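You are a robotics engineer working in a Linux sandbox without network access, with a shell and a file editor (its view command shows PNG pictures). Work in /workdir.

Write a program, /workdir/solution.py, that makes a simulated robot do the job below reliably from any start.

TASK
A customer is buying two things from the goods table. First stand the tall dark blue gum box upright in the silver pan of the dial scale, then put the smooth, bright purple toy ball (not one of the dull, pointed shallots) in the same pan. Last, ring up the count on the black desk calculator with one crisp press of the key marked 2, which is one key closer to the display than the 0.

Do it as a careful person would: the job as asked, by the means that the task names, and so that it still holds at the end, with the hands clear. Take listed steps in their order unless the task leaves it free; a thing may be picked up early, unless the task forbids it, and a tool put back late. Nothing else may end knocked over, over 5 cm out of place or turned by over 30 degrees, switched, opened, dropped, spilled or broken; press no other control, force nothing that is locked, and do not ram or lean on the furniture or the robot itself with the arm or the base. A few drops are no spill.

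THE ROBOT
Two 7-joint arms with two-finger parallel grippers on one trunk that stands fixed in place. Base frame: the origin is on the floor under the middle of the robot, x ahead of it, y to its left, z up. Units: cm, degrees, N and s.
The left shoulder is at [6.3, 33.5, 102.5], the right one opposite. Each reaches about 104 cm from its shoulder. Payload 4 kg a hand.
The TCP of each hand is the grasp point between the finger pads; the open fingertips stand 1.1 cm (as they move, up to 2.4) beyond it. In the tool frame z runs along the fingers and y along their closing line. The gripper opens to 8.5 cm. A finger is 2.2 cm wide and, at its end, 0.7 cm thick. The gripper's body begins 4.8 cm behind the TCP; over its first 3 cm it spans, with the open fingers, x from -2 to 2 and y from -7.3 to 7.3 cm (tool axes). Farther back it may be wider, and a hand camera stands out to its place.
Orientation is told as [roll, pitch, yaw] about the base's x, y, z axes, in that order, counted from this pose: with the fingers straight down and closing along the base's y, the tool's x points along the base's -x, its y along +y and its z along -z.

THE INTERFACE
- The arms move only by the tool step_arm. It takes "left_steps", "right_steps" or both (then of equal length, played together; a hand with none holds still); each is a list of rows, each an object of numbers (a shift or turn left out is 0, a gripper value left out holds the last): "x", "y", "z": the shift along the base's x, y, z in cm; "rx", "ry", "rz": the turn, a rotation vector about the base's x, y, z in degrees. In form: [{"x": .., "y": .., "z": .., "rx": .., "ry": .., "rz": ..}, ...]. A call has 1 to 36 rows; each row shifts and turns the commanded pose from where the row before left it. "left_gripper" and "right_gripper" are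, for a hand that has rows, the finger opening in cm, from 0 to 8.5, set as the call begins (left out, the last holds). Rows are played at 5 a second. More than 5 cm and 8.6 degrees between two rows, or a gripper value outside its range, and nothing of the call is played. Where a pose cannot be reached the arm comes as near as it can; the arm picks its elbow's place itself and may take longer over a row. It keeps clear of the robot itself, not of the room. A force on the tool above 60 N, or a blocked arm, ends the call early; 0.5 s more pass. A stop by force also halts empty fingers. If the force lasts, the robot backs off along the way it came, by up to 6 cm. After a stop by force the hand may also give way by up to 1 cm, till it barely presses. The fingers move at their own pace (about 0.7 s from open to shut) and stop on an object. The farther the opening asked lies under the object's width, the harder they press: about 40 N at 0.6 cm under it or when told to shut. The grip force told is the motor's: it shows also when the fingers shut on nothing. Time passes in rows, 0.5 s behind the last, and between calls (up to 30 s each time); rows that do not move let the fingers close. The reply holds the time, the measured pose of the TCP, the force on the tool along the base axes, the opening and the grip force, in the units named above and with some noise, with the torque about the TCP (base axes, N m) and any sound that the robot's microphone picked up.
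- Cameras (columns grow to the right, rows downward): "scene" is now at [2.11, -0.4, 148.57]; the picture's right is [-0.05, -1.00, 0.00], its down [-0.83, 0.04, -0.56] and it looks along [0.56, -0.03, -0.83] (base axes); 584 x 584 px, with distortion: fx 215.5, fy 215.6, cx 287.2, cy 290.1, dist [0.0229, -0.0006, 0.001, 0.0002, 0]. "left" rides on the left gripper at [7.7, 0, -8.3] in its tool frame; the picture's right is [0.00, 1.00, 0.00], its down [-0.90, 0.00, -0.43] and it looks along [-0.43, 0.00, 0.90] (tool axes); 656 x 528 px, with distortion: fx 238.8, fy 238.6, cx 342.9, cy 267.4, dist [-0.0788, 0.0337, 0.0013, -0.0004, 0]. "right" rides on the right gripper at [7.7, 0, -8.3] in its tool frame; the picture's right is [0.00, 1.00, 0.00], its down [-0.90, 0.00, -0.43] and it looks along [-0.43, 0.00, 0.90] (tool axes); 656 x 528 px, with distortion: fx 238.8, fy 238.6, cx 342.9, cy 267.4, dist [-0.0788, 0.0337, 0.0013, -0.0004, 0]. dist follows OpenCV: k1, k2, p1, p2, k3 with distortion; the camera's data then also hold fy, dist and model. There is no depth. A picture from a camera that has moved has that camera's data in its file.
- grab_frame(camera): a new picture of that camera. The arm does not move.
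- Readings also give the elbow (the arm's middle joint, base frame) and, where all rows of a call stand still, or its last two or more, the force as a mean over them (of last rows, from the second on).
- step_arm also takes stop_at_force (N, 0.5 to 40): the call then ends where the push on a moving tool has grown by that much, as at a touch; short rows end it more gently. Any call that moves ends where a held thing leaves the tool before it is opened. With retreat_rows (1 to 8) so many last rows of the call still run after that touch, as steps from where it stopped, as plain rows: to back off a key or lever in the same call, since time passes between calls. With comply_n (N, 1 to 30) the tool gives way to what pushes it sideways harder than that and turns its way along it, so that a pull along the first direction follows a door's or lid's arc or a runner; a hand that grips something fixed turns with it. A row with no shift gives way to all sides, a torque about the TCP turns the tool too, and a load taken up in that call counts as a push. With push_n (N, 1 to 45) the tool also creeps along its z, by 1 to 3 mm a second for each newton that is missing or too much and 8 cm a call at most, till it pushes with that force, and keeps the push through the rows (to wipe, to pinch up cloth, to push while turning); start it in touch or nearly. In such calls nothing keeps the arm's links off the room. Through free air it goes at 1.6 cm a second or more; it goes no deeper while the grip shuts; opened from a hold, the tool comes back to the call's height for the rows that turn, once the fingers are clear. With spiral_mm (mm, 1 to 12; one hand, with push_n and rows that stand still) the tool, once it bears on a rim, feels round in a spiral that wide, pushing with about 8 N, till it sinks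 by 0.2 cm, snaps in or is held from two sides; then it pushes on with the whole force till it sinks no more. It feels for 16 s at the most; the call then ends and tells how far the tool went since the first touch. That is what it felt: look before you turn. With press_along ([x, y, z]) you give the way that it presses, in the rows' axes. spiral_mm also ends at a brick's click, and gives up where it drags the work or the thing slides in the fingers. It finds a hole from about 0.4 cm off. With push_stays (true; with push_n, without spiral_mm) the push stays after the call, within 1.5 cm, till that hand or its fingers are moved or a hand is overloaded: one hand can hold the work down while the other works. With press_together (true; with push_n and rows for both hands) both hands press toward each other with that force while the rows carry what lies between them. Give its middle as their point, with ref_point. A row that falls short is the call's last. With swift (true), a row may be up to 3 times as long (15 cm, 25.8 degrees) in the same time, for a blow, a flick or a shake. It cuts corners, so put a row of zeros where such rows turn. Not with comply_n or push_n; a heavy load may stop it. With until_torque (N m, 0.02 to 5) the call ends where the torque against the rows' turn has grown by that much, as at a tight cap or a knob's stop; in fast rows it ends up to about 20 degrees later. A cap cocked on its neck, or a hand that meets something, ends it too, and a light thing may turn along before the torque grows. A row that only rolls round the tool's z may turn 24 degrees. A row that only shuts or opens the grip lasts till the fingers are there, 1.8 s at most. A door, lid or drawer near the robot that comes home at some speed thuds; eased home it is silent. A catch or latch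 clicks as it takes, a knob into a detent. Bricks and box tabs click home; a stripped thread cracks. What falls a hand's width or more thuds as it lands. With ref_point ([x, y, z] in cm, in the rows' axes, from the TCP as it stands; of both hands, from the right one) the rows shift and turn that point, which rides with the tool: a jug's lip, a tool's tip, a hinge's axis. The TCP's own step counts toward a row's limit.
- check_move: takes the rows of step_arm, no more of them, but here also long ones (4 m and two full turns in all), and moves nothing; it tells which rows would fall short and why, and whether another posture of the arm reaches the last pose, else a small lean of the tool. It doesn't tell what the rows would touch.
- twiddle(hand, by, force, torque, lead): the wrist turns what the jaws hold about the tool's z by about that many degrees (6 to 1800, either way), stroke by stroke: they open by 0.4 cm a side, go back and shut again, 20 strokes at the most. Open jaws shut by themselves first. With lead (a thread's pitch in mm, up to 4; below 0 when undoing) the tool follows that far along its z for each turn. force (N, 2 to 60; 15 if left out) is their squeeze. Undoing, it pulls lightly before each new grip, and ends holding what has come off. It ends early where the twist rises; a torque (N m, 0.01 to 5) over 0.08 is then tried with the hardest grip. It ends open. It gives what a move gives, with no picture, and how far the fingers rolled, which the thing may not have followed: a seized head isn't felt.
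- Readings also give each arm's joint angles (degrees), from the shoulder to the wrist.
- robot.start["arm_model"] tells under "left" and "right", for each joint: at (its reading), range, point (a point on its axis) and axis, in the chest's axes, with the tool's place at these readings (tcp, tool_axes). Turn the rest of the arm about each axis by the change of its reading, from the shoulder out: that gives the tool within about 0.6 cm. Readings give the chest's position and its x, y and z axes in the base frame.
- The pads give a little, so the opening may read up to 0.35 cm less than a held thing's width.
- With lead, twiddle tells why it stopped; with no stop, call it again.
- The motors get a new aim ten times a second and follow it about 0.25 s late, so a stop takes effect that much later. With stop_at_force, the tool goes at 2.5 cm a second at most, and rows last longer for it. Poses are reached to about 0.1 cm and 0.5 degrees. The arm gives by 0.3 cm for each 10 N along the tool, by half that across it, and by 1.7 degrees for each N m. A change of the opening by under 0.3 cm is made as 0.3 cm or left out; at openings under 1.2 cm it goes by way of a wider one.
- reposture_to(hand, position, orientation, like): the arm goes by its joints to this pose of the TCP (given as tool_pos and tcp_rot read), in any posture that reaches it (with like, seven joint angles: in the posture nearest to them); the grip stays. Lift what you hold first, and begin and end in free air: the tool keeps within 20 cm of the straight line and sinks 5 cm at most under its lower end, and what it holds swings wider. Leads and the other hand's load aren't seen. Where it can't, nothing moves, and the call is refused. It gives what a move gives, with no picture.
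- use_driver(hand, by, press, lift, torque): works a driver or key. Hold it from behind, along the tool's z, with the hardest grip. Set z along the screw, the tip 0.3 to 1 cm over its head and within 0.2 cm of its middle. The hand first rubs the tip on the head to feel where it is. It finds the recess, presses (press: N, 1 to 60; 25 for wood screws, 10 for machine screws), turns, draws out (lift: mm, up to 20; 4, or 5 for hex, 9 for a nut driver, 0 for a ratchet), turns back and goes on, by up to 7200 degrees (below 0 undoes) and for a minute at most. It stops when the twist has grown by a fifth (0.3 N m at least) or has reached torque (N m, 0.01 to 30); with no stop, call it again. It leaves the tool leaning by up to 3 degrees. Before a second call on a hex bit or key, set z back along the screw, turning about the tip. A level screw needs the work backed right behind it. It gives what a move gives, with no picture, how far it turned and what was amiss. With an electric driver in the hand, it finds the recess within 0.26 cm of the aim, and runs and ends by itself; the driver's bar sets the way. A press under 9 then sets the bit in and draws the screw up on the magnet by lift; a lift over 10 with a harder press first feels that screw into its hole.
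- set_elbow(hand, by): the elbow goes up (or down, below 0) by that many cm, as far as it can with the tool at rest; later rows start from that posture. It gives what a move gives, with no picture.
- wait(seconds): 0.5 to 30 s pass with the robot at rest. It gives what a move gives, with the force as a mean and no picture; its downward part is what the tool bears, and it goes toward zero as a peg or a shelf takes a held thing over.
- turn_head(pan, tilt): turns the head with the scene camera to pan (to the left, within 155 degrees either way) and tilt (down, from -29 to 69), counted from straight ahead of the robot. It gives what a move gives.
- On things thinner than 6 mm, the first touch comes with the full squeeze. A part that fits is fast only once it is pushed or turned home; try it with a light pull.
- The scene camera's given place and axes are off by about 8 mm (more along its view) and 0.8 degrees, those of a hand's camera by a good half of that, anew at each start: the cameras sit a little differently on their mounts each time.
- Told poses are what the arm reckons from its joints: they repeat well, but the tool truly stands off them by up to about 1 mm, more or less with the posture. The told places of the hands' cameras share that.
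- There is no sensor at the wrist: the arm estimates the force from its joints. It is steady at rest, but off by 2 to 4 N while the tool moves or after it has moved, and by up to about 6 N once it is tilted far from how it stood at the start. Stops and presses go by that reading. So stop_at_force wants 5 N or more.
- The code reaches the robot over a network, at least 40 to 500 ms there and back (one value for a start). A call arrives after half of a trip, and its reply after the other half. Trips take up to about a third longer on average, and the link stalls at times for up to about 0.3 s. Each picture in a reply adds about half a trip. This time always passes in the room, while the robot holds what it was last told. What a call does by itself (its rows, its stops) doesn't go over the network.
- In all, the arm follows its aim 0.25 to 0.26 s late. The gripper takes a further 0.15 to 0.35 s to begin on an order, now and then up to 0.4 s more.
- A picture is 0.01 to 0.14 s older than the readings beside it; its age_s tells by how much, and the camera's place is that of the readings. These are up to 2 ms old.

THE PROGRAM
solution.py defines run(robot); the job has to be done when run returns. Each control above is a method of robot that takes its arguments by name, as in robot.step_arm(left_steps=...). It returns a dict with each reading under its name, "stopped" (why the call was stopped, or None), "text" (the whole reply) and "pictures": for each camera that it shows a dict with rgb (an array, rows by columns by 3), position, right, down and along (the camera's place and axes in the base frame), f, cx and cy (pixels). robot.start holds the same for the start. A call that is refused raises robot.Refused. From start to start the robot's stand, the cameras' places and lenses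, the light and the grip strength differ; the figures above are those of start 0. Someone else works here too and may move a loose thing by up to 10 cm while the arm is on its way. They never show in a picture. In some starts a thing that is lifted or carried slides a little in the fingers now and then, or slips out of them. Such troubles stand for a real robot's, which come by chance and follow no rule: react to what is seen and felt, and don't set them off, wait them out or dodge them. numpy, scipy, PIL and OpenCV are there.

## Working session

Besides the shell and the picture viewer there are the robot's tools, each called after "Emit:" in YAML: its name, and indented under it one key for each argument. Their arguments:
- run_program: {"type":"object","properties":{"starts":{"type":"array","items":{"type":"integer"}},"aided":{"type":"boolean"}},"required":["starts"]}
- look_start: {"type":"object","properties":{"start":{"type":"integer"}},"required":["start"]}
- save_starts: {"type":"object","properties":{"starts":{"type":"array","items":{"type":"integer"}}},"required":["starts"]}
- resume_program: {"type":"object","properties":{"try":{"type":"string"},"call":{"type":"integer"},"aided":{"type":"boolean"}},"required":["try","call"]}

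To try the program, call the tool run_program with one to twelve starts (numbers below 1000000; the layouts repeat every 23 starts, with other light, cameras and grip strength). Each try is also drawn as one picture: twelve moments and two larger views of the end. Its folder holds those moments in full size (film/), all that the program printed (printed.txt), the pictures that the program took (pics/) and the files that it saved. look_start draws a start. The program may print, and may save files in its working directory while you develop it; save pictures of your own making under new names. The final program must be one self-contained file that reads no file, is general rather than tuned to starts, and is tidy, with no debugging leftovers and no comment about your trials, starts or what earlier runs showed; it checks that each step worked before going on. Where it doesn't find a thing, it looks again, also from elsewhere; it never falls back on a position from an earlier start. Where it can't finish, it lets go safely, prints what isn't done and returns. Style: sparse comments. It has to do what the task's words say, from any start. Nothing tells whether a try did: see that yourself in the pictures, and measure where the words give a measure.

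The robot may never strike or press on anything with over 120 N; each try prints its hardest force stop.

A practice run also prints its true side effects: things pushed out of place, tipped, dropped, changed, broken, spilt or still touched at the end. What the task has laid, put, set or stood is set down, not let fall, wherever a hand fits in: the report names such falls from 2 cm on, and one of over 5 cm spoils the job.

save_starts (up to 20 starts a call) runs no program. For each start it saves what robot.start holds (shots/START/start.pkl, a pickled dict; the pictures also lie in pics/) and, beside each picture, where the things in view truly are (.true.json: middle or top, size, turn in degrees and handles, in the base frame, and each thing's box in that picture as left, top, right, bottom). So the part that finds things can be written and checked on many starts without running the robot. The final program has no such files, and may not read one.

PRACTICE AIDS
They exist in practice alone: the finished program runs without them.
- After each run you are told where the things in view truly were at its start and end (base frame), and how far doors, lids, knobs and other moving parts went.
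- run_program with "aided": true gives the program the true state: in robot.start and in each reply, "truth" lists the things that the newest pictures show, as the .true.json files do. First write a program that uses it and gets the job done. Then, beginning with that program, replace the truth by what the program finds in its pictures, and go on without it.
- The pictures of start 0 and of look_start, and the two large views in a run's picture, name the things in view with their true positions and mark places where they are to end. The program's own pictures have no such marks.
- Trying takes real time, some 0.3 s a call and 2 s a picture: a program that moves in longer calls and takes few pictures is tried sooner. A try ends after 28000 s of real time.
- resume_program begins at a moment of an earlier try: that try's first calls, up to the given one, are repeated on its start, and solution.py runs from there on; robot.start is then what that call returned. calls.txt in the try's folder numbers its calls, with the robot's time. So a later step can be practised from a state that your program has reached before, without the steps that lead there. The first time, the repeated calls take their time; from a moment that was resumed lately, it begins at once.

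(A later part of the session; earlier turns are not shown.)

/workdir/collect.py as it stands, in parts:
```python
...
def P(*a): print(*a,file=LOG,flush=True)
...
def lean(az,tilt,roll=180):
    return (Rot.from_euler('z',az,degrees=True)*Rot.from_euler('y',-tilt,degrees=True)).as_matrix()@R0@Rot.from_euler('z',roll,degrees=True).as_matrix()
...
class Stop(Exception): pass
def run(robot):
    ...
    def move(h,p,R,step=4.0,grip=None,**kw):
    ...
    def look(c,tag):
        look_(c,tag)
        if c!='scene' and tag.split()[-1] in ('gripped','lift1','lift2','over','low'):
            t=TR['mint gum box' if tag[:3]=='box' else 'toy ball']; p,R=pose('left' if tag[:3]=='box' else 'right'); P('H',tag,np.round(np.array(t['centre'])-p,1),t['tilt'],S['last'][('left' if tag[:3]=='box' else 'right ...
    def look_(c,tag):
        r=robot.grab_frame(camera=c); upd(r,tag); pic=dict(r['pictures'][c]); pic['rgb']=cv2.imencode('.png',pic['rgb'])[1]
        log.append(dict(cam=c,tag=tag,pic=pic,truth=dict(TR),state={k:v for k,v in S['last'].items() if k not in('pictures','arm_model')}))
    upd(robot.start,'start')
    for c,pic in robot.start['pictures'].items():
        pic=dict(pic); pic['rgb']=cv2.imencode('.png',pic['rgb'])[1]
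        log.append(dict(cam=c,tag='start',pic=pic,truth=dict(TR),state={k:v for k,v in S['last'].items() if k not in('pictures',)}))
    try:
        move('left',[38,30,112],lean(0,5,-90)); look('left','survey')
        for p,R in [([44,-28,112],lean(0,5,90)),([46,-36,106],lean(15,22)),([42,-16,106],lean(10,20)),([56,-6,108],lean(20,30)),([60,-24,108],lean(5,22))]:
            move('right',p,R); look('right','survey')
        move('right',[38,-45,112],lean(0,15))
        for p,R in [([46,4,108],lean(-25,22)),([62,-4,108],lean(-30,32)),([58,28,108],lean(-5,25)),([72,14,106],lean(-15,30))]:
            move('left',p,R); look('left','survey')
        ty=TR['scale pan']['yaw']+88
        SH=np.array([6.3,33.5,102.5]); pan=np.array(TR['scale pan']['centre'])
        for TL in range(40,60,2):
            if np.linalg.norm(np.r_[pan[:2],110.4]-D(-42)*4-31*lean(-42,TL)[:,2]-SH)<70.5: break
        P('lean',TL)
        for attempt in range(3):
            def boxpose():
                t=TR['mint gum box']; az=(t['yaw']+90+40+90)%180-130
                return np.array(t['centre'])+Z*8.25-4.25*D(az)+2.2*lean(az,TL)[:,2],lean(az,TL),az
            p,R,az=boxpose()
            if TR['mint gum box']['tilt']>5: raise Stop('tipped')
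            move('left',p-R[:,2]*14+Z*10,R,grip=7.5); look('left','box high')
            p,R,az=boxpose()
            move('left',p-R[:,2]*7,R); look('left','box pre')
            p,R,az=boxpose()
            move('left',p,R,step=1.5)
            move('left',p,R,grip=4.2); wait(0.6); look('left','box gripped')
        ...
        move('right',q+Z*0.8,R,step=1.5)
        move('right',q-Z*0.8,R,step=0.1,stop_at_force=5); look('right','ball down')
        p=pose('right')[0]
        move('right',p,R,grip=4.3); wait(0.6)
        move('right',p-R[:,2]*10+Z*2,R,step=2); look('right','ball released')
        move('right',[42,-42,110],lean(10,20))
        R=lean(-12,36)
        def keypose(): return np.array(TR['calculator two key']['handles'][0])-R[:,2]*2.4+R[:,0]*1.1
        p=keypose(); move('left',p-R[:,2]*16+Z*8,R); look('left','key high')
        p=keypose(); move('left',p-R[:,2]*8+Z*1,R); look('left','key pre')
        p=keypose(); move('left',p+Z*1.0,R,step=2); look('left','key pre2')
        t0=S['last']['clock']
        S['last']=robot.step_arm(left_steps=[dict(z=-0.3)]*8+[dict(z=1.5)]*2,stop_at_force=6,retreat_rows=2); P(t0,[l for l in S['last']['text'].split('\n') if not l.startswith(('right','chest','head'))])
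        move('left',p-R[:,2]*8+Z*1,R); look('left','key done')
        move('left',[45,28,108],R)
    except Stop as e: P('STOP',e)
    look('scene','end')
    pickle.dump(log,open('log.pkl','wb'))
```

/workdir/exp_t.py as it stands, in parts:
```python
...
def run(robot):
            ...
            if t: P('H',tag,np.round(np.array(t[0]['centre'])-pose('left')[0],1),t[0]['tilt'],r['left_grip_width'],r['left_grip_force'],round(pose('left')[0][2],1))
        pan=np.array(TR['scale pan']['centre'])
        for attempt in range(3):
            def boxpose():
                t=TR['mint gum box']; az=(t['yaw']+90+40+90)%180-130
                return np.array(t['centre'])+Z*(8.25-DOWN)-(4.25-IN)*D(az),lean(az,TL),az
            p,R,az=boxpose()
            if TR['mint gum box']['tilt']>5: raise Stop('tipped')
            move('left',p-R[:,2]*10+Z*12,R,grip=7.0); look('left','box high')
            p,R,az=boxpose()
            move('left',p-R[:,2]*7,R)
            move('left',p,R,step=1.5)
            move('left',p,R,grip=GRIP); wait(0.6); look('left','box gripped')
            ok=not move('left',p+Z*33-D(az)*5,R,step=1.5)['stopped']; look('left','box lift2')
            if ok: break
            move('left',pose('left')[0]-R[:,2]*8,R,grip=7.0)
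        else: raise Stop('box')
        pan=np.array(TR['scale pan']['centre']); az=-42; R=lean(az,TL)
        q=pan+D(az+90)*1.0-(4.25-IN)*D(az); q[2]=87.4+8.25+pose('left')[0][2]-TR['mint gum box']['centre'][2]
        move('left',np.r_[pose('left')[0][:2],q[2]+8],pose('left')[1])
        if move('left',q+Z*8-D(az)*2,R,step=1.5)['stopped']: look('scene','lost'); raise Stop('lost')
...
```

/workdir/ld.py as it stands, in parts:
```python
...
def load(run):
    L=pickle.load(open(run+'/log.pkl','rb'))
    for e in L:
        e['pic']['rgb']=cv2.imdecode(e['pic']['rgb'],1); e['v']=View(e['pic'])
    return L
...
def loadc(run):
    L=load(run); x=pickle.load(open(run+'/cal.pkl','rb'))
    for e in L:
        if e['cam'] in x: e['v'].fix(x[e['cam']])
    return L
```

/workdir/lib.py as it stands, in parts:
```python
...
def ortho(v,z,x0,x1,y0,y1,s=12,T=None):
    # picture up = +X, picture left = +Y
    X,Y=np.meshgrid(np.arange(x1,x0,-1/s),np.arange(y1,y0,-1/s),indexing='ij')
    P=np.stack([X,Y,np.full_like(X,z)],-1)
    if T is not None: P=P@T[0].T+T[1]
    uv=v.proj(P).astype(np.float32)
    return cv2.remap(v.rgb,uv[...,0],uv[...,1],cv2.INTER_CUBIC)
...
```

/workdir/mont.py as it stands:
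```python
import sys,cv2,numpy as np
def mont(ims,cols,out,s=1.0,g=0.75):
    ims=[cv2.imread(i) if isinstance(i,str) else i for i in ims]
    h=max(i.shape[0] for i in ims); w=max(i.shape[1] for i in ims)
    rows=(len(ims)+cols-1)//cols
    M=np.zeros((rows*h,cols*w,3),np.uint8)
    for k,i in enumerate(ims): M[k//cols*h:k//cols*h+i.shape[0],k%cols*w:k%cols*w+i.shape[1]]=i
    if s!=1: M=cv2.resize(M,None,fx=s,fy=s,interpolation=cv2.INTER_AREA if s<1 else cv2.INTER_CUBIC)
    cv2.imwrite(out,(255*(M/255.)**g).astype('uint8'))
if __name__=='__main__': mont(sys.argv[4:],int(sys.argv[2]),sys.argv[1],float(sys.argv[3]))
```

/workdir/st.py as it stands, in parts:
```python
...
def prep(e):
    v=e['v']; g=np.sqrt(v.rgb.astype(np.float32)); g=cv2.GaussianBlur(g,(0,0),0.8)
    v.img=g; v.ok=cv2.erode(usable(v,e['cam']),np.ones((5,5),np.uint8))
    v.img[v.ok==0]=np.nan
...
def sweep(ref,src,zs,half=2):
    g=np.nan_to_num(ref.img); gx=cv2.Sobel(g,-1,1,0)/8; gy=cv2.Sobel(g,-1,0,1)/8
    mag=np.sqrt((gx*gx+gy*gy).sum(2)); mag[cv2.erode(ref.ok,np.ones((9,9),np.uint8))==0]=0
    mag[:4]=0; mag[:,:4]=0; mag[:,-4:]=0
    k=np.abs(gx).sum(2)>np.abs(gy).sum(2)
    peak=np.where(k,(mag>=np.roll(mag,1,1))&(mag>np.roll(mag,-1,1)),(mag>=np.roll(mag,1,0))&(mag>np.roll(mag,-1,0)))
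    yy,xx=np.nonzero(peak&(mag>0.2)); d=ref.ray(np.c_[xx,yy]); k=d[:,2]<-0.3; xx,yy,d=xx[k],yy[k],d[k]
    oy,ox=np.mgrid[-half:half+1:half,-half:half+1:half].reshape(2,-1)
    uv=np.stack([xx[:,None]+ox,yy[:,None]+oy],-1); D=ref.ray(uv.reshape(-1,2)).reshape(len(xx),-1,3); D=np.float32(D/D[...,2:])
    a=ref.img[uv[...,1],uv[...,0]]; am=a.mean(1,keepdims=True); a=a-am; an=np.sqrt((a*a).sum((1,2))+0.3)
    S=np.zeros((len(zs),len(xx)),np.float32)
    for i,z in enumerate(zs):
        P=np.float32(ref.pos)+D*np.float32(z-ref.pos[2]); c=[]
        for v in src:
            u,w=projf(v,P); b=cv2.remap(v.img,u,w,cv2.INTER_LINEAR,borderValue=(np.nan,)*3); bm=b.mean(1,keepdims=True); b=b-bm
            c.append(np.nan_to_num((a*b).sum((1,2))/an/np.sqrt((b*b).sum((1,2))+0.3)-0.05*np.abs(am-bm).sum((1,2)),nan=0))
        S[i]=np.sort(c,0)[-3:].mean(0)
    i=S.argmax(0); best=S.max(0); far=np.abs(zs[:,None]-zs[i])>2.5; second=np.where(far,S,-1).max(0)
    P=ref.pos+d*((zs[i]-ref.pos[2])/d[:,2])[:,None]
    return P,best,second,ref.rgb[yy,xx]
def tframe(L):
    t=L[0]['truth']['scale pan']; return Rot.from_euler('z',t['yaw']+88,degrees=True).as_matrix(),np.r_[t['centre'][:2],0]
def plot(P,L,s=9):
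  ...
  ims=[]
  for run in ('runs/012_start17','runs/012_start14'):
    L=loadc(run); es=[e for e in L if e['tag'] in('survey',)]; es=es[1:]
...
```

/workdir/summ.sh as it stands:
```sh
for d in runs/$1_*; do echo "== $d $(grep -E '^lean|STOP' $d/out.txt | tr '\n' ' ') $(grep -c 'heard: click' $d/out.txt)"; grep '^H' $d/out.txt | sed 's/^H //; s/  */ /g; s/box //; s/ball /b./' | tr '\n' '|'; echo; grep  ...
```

View /workdir/v/a.png

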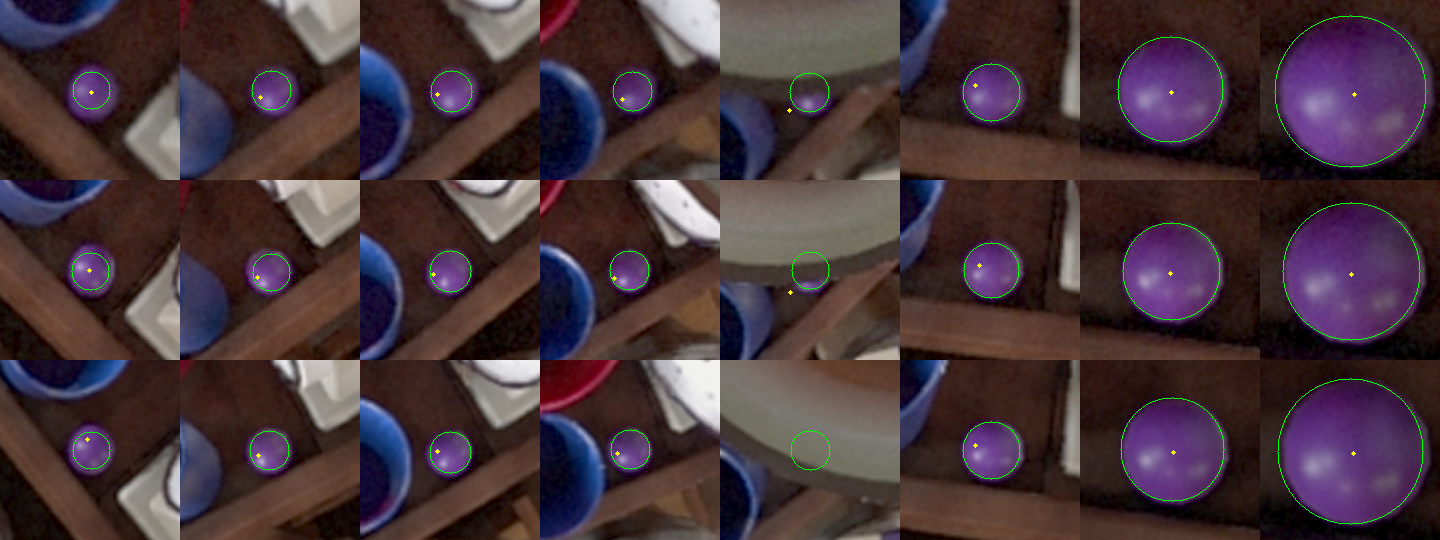

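```bash
cd /workdir && python - <<'EOF'
s=open('st.py').read()
s=s.replace("g=cv2.GaussianBlur(g,(0,0),0.8)","g=cv2.GaussianBlur(g,(0,0),1.0)")
s=s.replace("yy,xx=np.nonzero(peak&(mag>0.2));","yy,xx=np.nonzero(peak&(mag>0.15)); k=np.argsort(-mag[yy,xx])[:18000]; k=k[(xx[k]+yy[k]//2)%2==0]; xx,yy=xx[k],yy[k]; print(round(mag[yy,xx].min(),2),end=' ');")
open('st.py','w').write(s)
EOF
python st.py
```

```text
0.26 9030 1985; 0.34 9074 2322; 0.42 9031 3059; 0.49 8885 2263; 0.36 9059 2064; 0.53 9121 3214; 0.31 9067 2963; 0.53 8945 2577; 0.43 8961 2844; 49.6793270111084
0.34 8965 1741; 0.42 8994 2316; 0.58 9014 3281; 0.69 9122 2591; 0.48 9076 2348; 0.51 8967 3611; 0.32 9027 3340; 0.51 8998 2609; 0.44 8966 2909; 48.08635377883911
```

View /workdir/v/a.png

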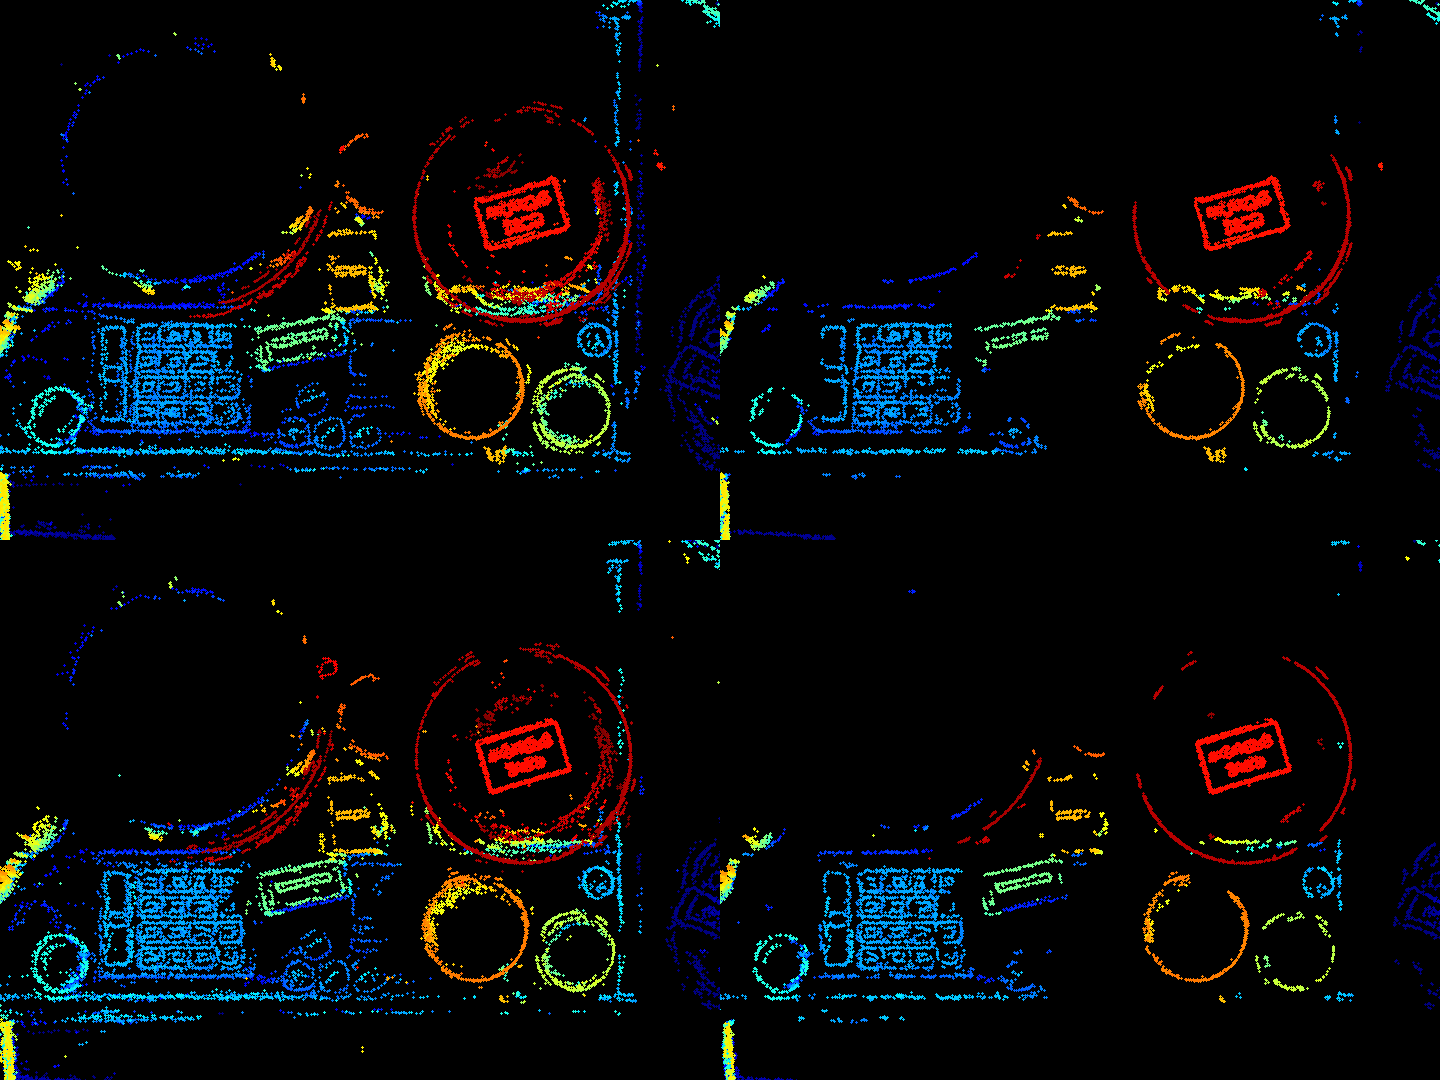

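```bash
cd /workdir && cat > f3.py <<'EOF'
from st import *
ims=[]
L=loadc('runs/012_start14'); M,o=tframe(L); t=L[-3]['truth']
for k in t:
    if 'calc' in k: print(k[11:],np.round((np.array(t[k]['centre'])-o)@M,2),t[k].get('size'),round(t[k].get('yaw',0)-t['scale pan']['yaw']),end=' | ')
for e in [e for e in L if e['tag'] in('key high','key pre','key done')]:
    im=ortho(e['v'],63.7,-26,-10,26,50,20,(M,o))
    for x in range(-26,-10,2): cv2.line(im,(0,(-10-x)*20),(6,(-10-x)*20),(0,255,0)); cv2.putText(im,str(x),(7,(-10-x)*20),0,0.35,(0,255,0))
    for y in range(26,50,2): cv2.line(im,((50-y)*20,0),((50-y)*20,6),(0,255,0)); cv2.putText(im,str(y),((50-y)*20-6,16),0,0.35,(0,255,0))
    ims.append(im[:,:,::-1])
L=load('runs/014_start19')
ims+=[cv2.resize(e['v'].rgb[:,:,::-1],None,fx=.72,fy=.72,interpolation=cv2.INTER_AREA)[:320] for e in L if e['tag'] in('box high','box gripped','box low')]
mont(ims,3,'v/a.png',1,0.75)
EOF
python f3.py
```

```text
two key [-19.52  35.36  63.4 ] None 133 | clear key [-22.34  32.53  63.4 ] None 133 | zero key [-19.52  32.53  63.4 ] None 133 | plus key [-13.86  32.53  63.4 ] None 133 | equals key [-16.69  32.53  63.4 ] None 133 | one key [-22.27  35.43  63.4 ] None 133 | four key [-22.34  38.33  63.4 ] None 133 | five key [-19.52  38.33  63.4 ] None 133 | three key [-16.76  35.43  63.4 ] None 133 | seven key [-22.27  41.22  63.4 ] None 133 | six key [-16.69  38.33  63.4 ] None 133 | eight key [-19.52  41.15  63.4 ] None 133 | ator [-18.1   38.61  62.5 ] [12.4, 17.0, 2.1] 88 | minus key [-13.93  35.43  63.4 ] None 133 | 
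```

View /workdir/v/a.png

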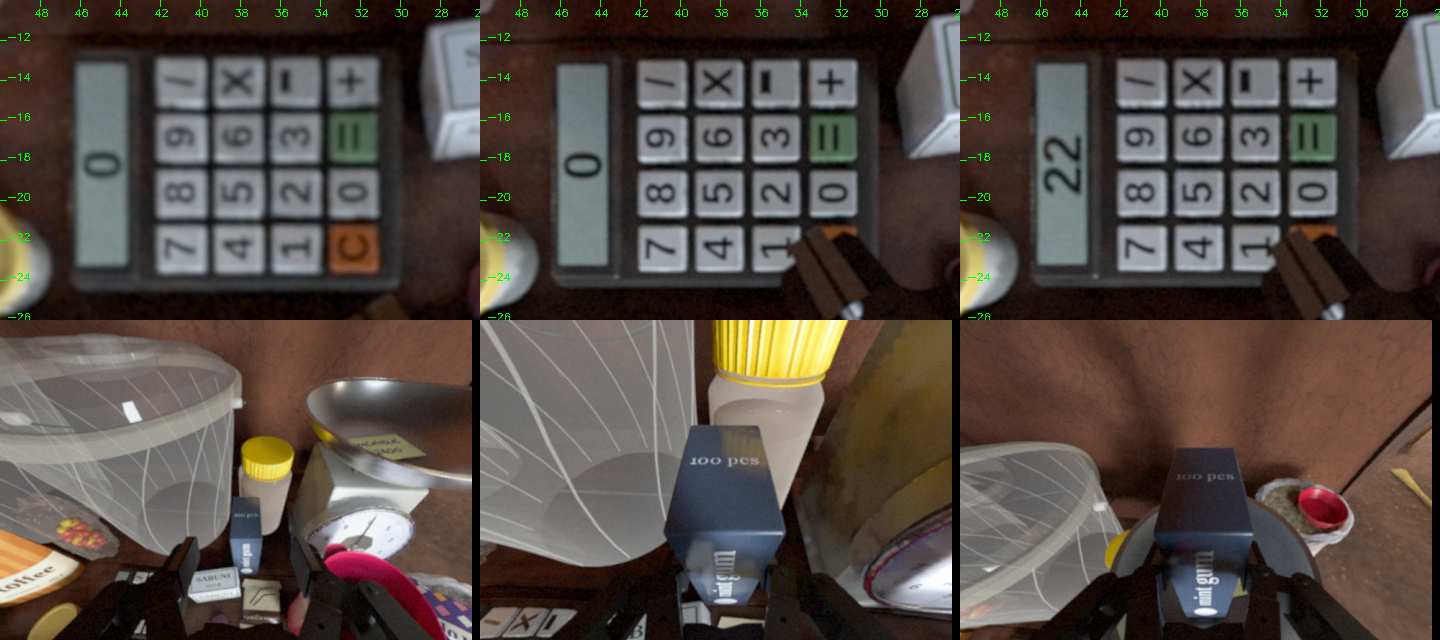

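```bash
cd /workdir && cat > f4.py <<'EOF'
from st import *
ims=[]
for run in RUNS:
  L=loadc(run); M,o=tframe(L)
  for e in [e for e in L if e['tag']=='key done']:
    im=np.rot90(ortho(e['v'],63.7,-22,-14,43,47,14,(M,o)),-1).copy(); cv2.putText(im,run.split('start')[1],(0,10),0,0.4,(255,0,0)); ims.append(im[:,:,::-1])
mont(ims,13,'v/a.png',1,0.75)
EOF
python f4.py; for s in 14 0 4; do grep -B1 'heard: click' runs/012_start$s/out.txt | sed 's/  */ /g; s/left_//g' | cut -c1-900; done
```

```text
 m l [81.1 21.2 67.3] [-0.1 -0. 0. ] [ 6 68 -3 74 -27 0 33] 0.0 26.9 [1.7, 0.6, -1.1] 123.2 None []
123.2 ['clock: 127.0', 'tool_pos: [80.99, 21.22, 68.86]', 'tcp_rot: [-0.2, 35.9, 167.9]', 'ft_force: [1.3, 1.8, -1.7]', 'wrist_torque: [-0.33, 0.17, -0.28]', 'grip_width: 0.0', 'grip_force: 26.8', 'joint angles: [6.8, 67.1, -2.2, 75.7, -27.5, 1.7, 32.3]', 'elbow: [44.49, 29.0, 118.89]', "left joints allow a turn about the tool's z of: [240.0, -260.0]", 'a touch in row 7; it went on from row 9', 'heard: click']
 m l [84.1 16.7 67.3] [ 0. -0.1 0.1] [ 13 72 3 64 -22 7 20] 0.0 23.7 [0.7, 0.3, 0.9] 99.8 None []
99.8 ['clock: 103.2', 'tool_pos: [84.13, 16.66, 68.87]', 'tcp_rot: [0.1, 36.2, 167.6]', 'ft_force: [-0.8, -0.8, 0.6]', 'wrist_torque: [0.23, -0.27, 0.02]', 'grip_width: 0.0', 'grip_force: 23.1', 'joint angles: [13.1, 70.5, 3.5, 65.5, -21.6, 8.3, 19.8]', 'elbow: [44.82, 24.6, 116.5]', "left joints allow a turn about the tool's z of: [230.0, -230.0]", 'a touch in row 8; it went on from row 9', 'heard: click']
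 m l [80.4 23.5 67.3] [-0. -0. -0.] [ 1 68 -6 77 -19 0 29] 0.0 36.9 [-1.3, 0.6, -2.4] 99.1 None []
99.1 ['clock: 102.2', 'tool_pos: [80.37, 23.43, 68.85]', 'tcp_rot: [0.5, 36.0, 168.3]', 'ft_force: [-1.2, 0.3, -1.1]', 'wrist_torque: [-0.13, -0.26, 0.09]', 'grip_width: 0.0', 'grip_force: 36.7', 'joint angles: [2.3, 66.6, -6.0, 77.7, -19.6, 0.2, 28.5]', 'elbow: [44.61, 31.99, 119.2]', "left joints allow a turn about the tool's z of: [340.0, -360.0]", 'a touch in row 7; it went on from row 9', 'heard: click']
```

View /workdir/v/a.png

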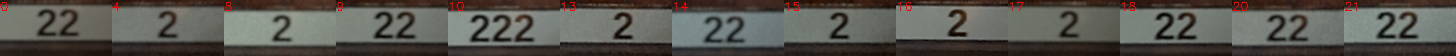

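```bash
cd /workdir && python - <<'EOF'
s=open('collect.py').read()
head=s[:s.index("    try:\n        move('left',[38,30,112]")]
body='''    move('left',[38,30,112],lean(0,5,-90))
    move('left',[66,18,100],lean(-15,30),grip=0); look('left','survey')
    R=lean(-12,36); ims=[]
    def keypose(k='two'): return np.array(TR['calculator %s key'%k]['handles'][0])-R[:,2]*2.4+R[:,0]*1.1
    move('left',keypose()-R[:,2]*10+Z*3,R); look('left','key')
    for name,rows,kw in TESTS:
        p=keypose(); move('left',p+Z*1.0,R,step=2)
        t0=S['last']['clock']; c0=np.array(TR['calculator two key']['centre'])
        L=S['last']=robot.step_arm(left_steps=[dict(z=z) for z in rows],**kw)
        move('left',p-R[:,2]*8+Z*1,R); look('left',name)
        P('K',name,round(L['clock']-t0,1),L['stopped'],[l for l in L['text'].split('\\n') if 'touch' in l or 'heard' in l],np.round(TR['calculator two key']['centre']-c0,1))
    pickle.dump(log,open('log.pkl','wb'))
    move('left',[40,30,125],lean(0,75)); 
'''
open('exp_k.py','w').write(head+body)
open('solution.py','w').write(head+body+'''TESTS=[('t%.2f'%d,[-1-d,1+d,1],{}) for d in (0.15,0.3,0.45,0.6,0.8,1.0)]+[('h%.2f'%d,[-1-d,0,1+d,1],{}) for d in (0.3,0.6)]+[('f',[-0.5]*5+[2,1],dict(stop_at_force=5,retreat_rows=2))]
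''')
EOF
cat > f5.py <<'EOF'
from st import *
ims=[]; n=0
for run in sorted(glob.glob('runs/%s_*'%sys.argv[1])):
  L=load(run); M,o=tframe(L); print(run); print(''.join(l for l in open(run+'/out.txt') if l[0]=='K').replace('\n',' | ')); n=0
  for e in L[5:]:
    im=np.rot90(ortho(e['v'],63.7,-24.5,-12,42,48,12,(M,o)),-1).copy(); cv2.putText(im,e['tag'],(0,10),0,0.4,(255,0,0)); ims.append(im[:,:,::-1]); n+=1
mont(ims,n,'v/a.png',1,0.75)
EOF
```

```text
(no output)
```

Emit:
run_program:
  starts: [10,14]
  aided: true

```text
start 10: the program ran to its end; ended at 58 s after 42 calls; force stops 0; side effects: none; picture: runs/015_start10/film.png
truly, at the start (base frame, cm): mint gum box middle [77.2, -8.9, 69.7], turned -136.0 degrees; scale pan middle [66.9, -26.1, 89.7], turned -138.0 degrees; toy ball middle [51.6, -20.7, 63.2], turned -140.0 degrees; calculator two key middle [81.5, 11.6, 63.4], slid to -0.0 (shut 0.0, open 0.2); price card middle [66.9, -26.1, 87.4], its own corners [[67.1, -20.8, 87.3], [62.1, -28.3, 87.3], [66.7, -31.4, 87.3], [71.7, -23.9, 87.3]], 100% lying open
truly, at the end (base frame, cm): mint gum box middle [77.2, -8.9, 69.7], turned -136.0 degrees; scale pan middle [66.9, -26.1, 89.7], turned -138.0 degrees; toy ball middle [51.6, -20.7, 63.2], turned -140.0 degrees; calculator two key middle [81.9, 11.5, 63.4], slid to -0.0 (shut 0.0, open 0.2); price card middle [66.9, -26.1, 87.4], its own corners [[67.1, -20.8, 87.3], [62.1, -28.3, 87.3], [66.7, -31.4, 87.3], [71.7, -23.9, 87.3]], 100% lying open
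truly, parts that move: calculator two key slides from 0 (shut) to 2 (open) mm: -0 at the start, -0 to -0 on the way, -0 at the end; calculator clear key slides from 0 (shut) to 2 (open) mm: -0 at the start, -0 to -0 on the way, -0 at the end; calculator one key slides from 0 (shut) to 2 (open) mm: -0 at the start, -0 to -0 on the way, -0 at the end; calculator zero key slides from 0 (shut) to 2 (open) mm: -0 at the start, -0 to -0 on the way, -0 at the end; calculator four key slides from 0 (shut) to 2 (open) mm: -0 at the start, -0 to -0 on the way, -0 at the end; calculator seven key slides from 0 (shut) to 2 (open) mm: -0 at the start, -0 to -0 on the way, -0 at the end; calculator equals key slides from 0 (shut) to 2 (open) mm: -0 at the start, -0 to -0 on the way, -0 at the end; calculator five key slides from 0 (shut) to 2 (open) mm: -0 at the start, -0 to -0 on the way, -0 at the end

start 14: the program ran to its end; ended at 62 s after 42 calls; force stops 0; side effects: none; picture: runs/015_start14/film.png
truly, at the start (base frame, cm): mint gum box middle [79.2, 0.3, 69.7], turned -131.0 degrees; scale pan middle [70.4, -17.7, 89.7], turned -133.0 degrees; toy ball middle [54.7, -13.7, 63.2], turned -135.0 degrees; calculator two key middle [81.6, 21.1, 63.4], slid to -0.0 (shut 0.0, open 0.2)
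truly, at the end (base frame, cm): mint gum box middle [79.2, 0.3, 69.7], turned -131.0 degrees; scale pan middle [70.4, -17.7, 89.7], turned -133.0 degrees; toy ball middle [54.7, -13.7, 63.2], turned -135.0 degrees; calculator two key middle [82.0, 21.1, 63.4], slid to -0.0 (shut 0.0, open 0.2)
truly, parts that move: calculator two key slides from 0 (shut) to 2 (open) mm: -0 at the start, -0 to -0 on the way, -0 at the end; calculator clear key slides from 0 (shut) to 2 (open) mm: -0 at the start, -0 to -0 on the way, -0 at the end; scale needle turns from -60 (shut) to 420 (open) degrees: -0.1 at the start, -0.1 to -0.1 on the way, -0.1 at the end; calculator zero key slides from 0 (shut) to 2 (open) mm: -0 at the start, -0 to -0 on the way, -0 at the end; calculator one key slides from 0 (shut) to 2 (open) mm: -0 at the start, -0 to -0 on the way, -0 at the end; calculator four key slides from 0 (shut) to 2 (open) mm: -0 at the start, -0 to -0 on the way, -0 at the end; calculator equals key slides from 0 (shut) to 2 (open) mm: -0 at the start, -0 to -0 on the way, -0 at the end; calculator five key slides from 0 (shut) to 2 (open) mm: -0 at the start, -0 to -0 on the way, -0 at the end
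```

```bash
cd /workdir && python f5.py 015
```

```text
runs/015_start10
K t0.15 1.4 None [] [0. 0. 0.] | K t0.30 1.3 None [] [0. 0. 0.] | K t0.45 1.4 None ['heard: click'] [0. 0. 0.] | K t0.60 1.3 None ['heard: click'] [0. 0. 0.] | K t0.80 1.4 None ['heard: click'] [0. 0. 0.] | K t1.00 1.3 None ['heard: click'] [0.1 0.  0. ] | K h0.30 1.6 None ['heard: click'] [0. 0. 0.] | K h0.60 1.7 None ['heard: click'] [0.1 0.  0. ] | K f 2.6 None ['a touch in row 6; it went on from row 7', 'heard: click, click'] [ 0.2 -0.1  0. ] | 
runs/015_start14
K t0.15 1.4 None [] [0. 0. 0.] | K t0.30 1.4 None [] [0. 0. 0.] | K t0.45 1.4 None [] [0. 0. 0.] | K t0.60 1.6 None ['heard: click'] [0. 0. 0.] | K t0.80 1.5 None ['heard: click'] [0.1 0.  0. ] | K t1.00 1.4 None ['heard: click'] [0. 0. 0.] | K h0.30 1.6 None ['heard: click'] [0.1 0.  0. ] | K h0.60 1.7 None ['heard: click'] [0.1 0.  0. ] | K f 2.7 None ['a touch in row 5; it went on from row 6', 'heard: click'] [0.1 0.  0. ] | 
```

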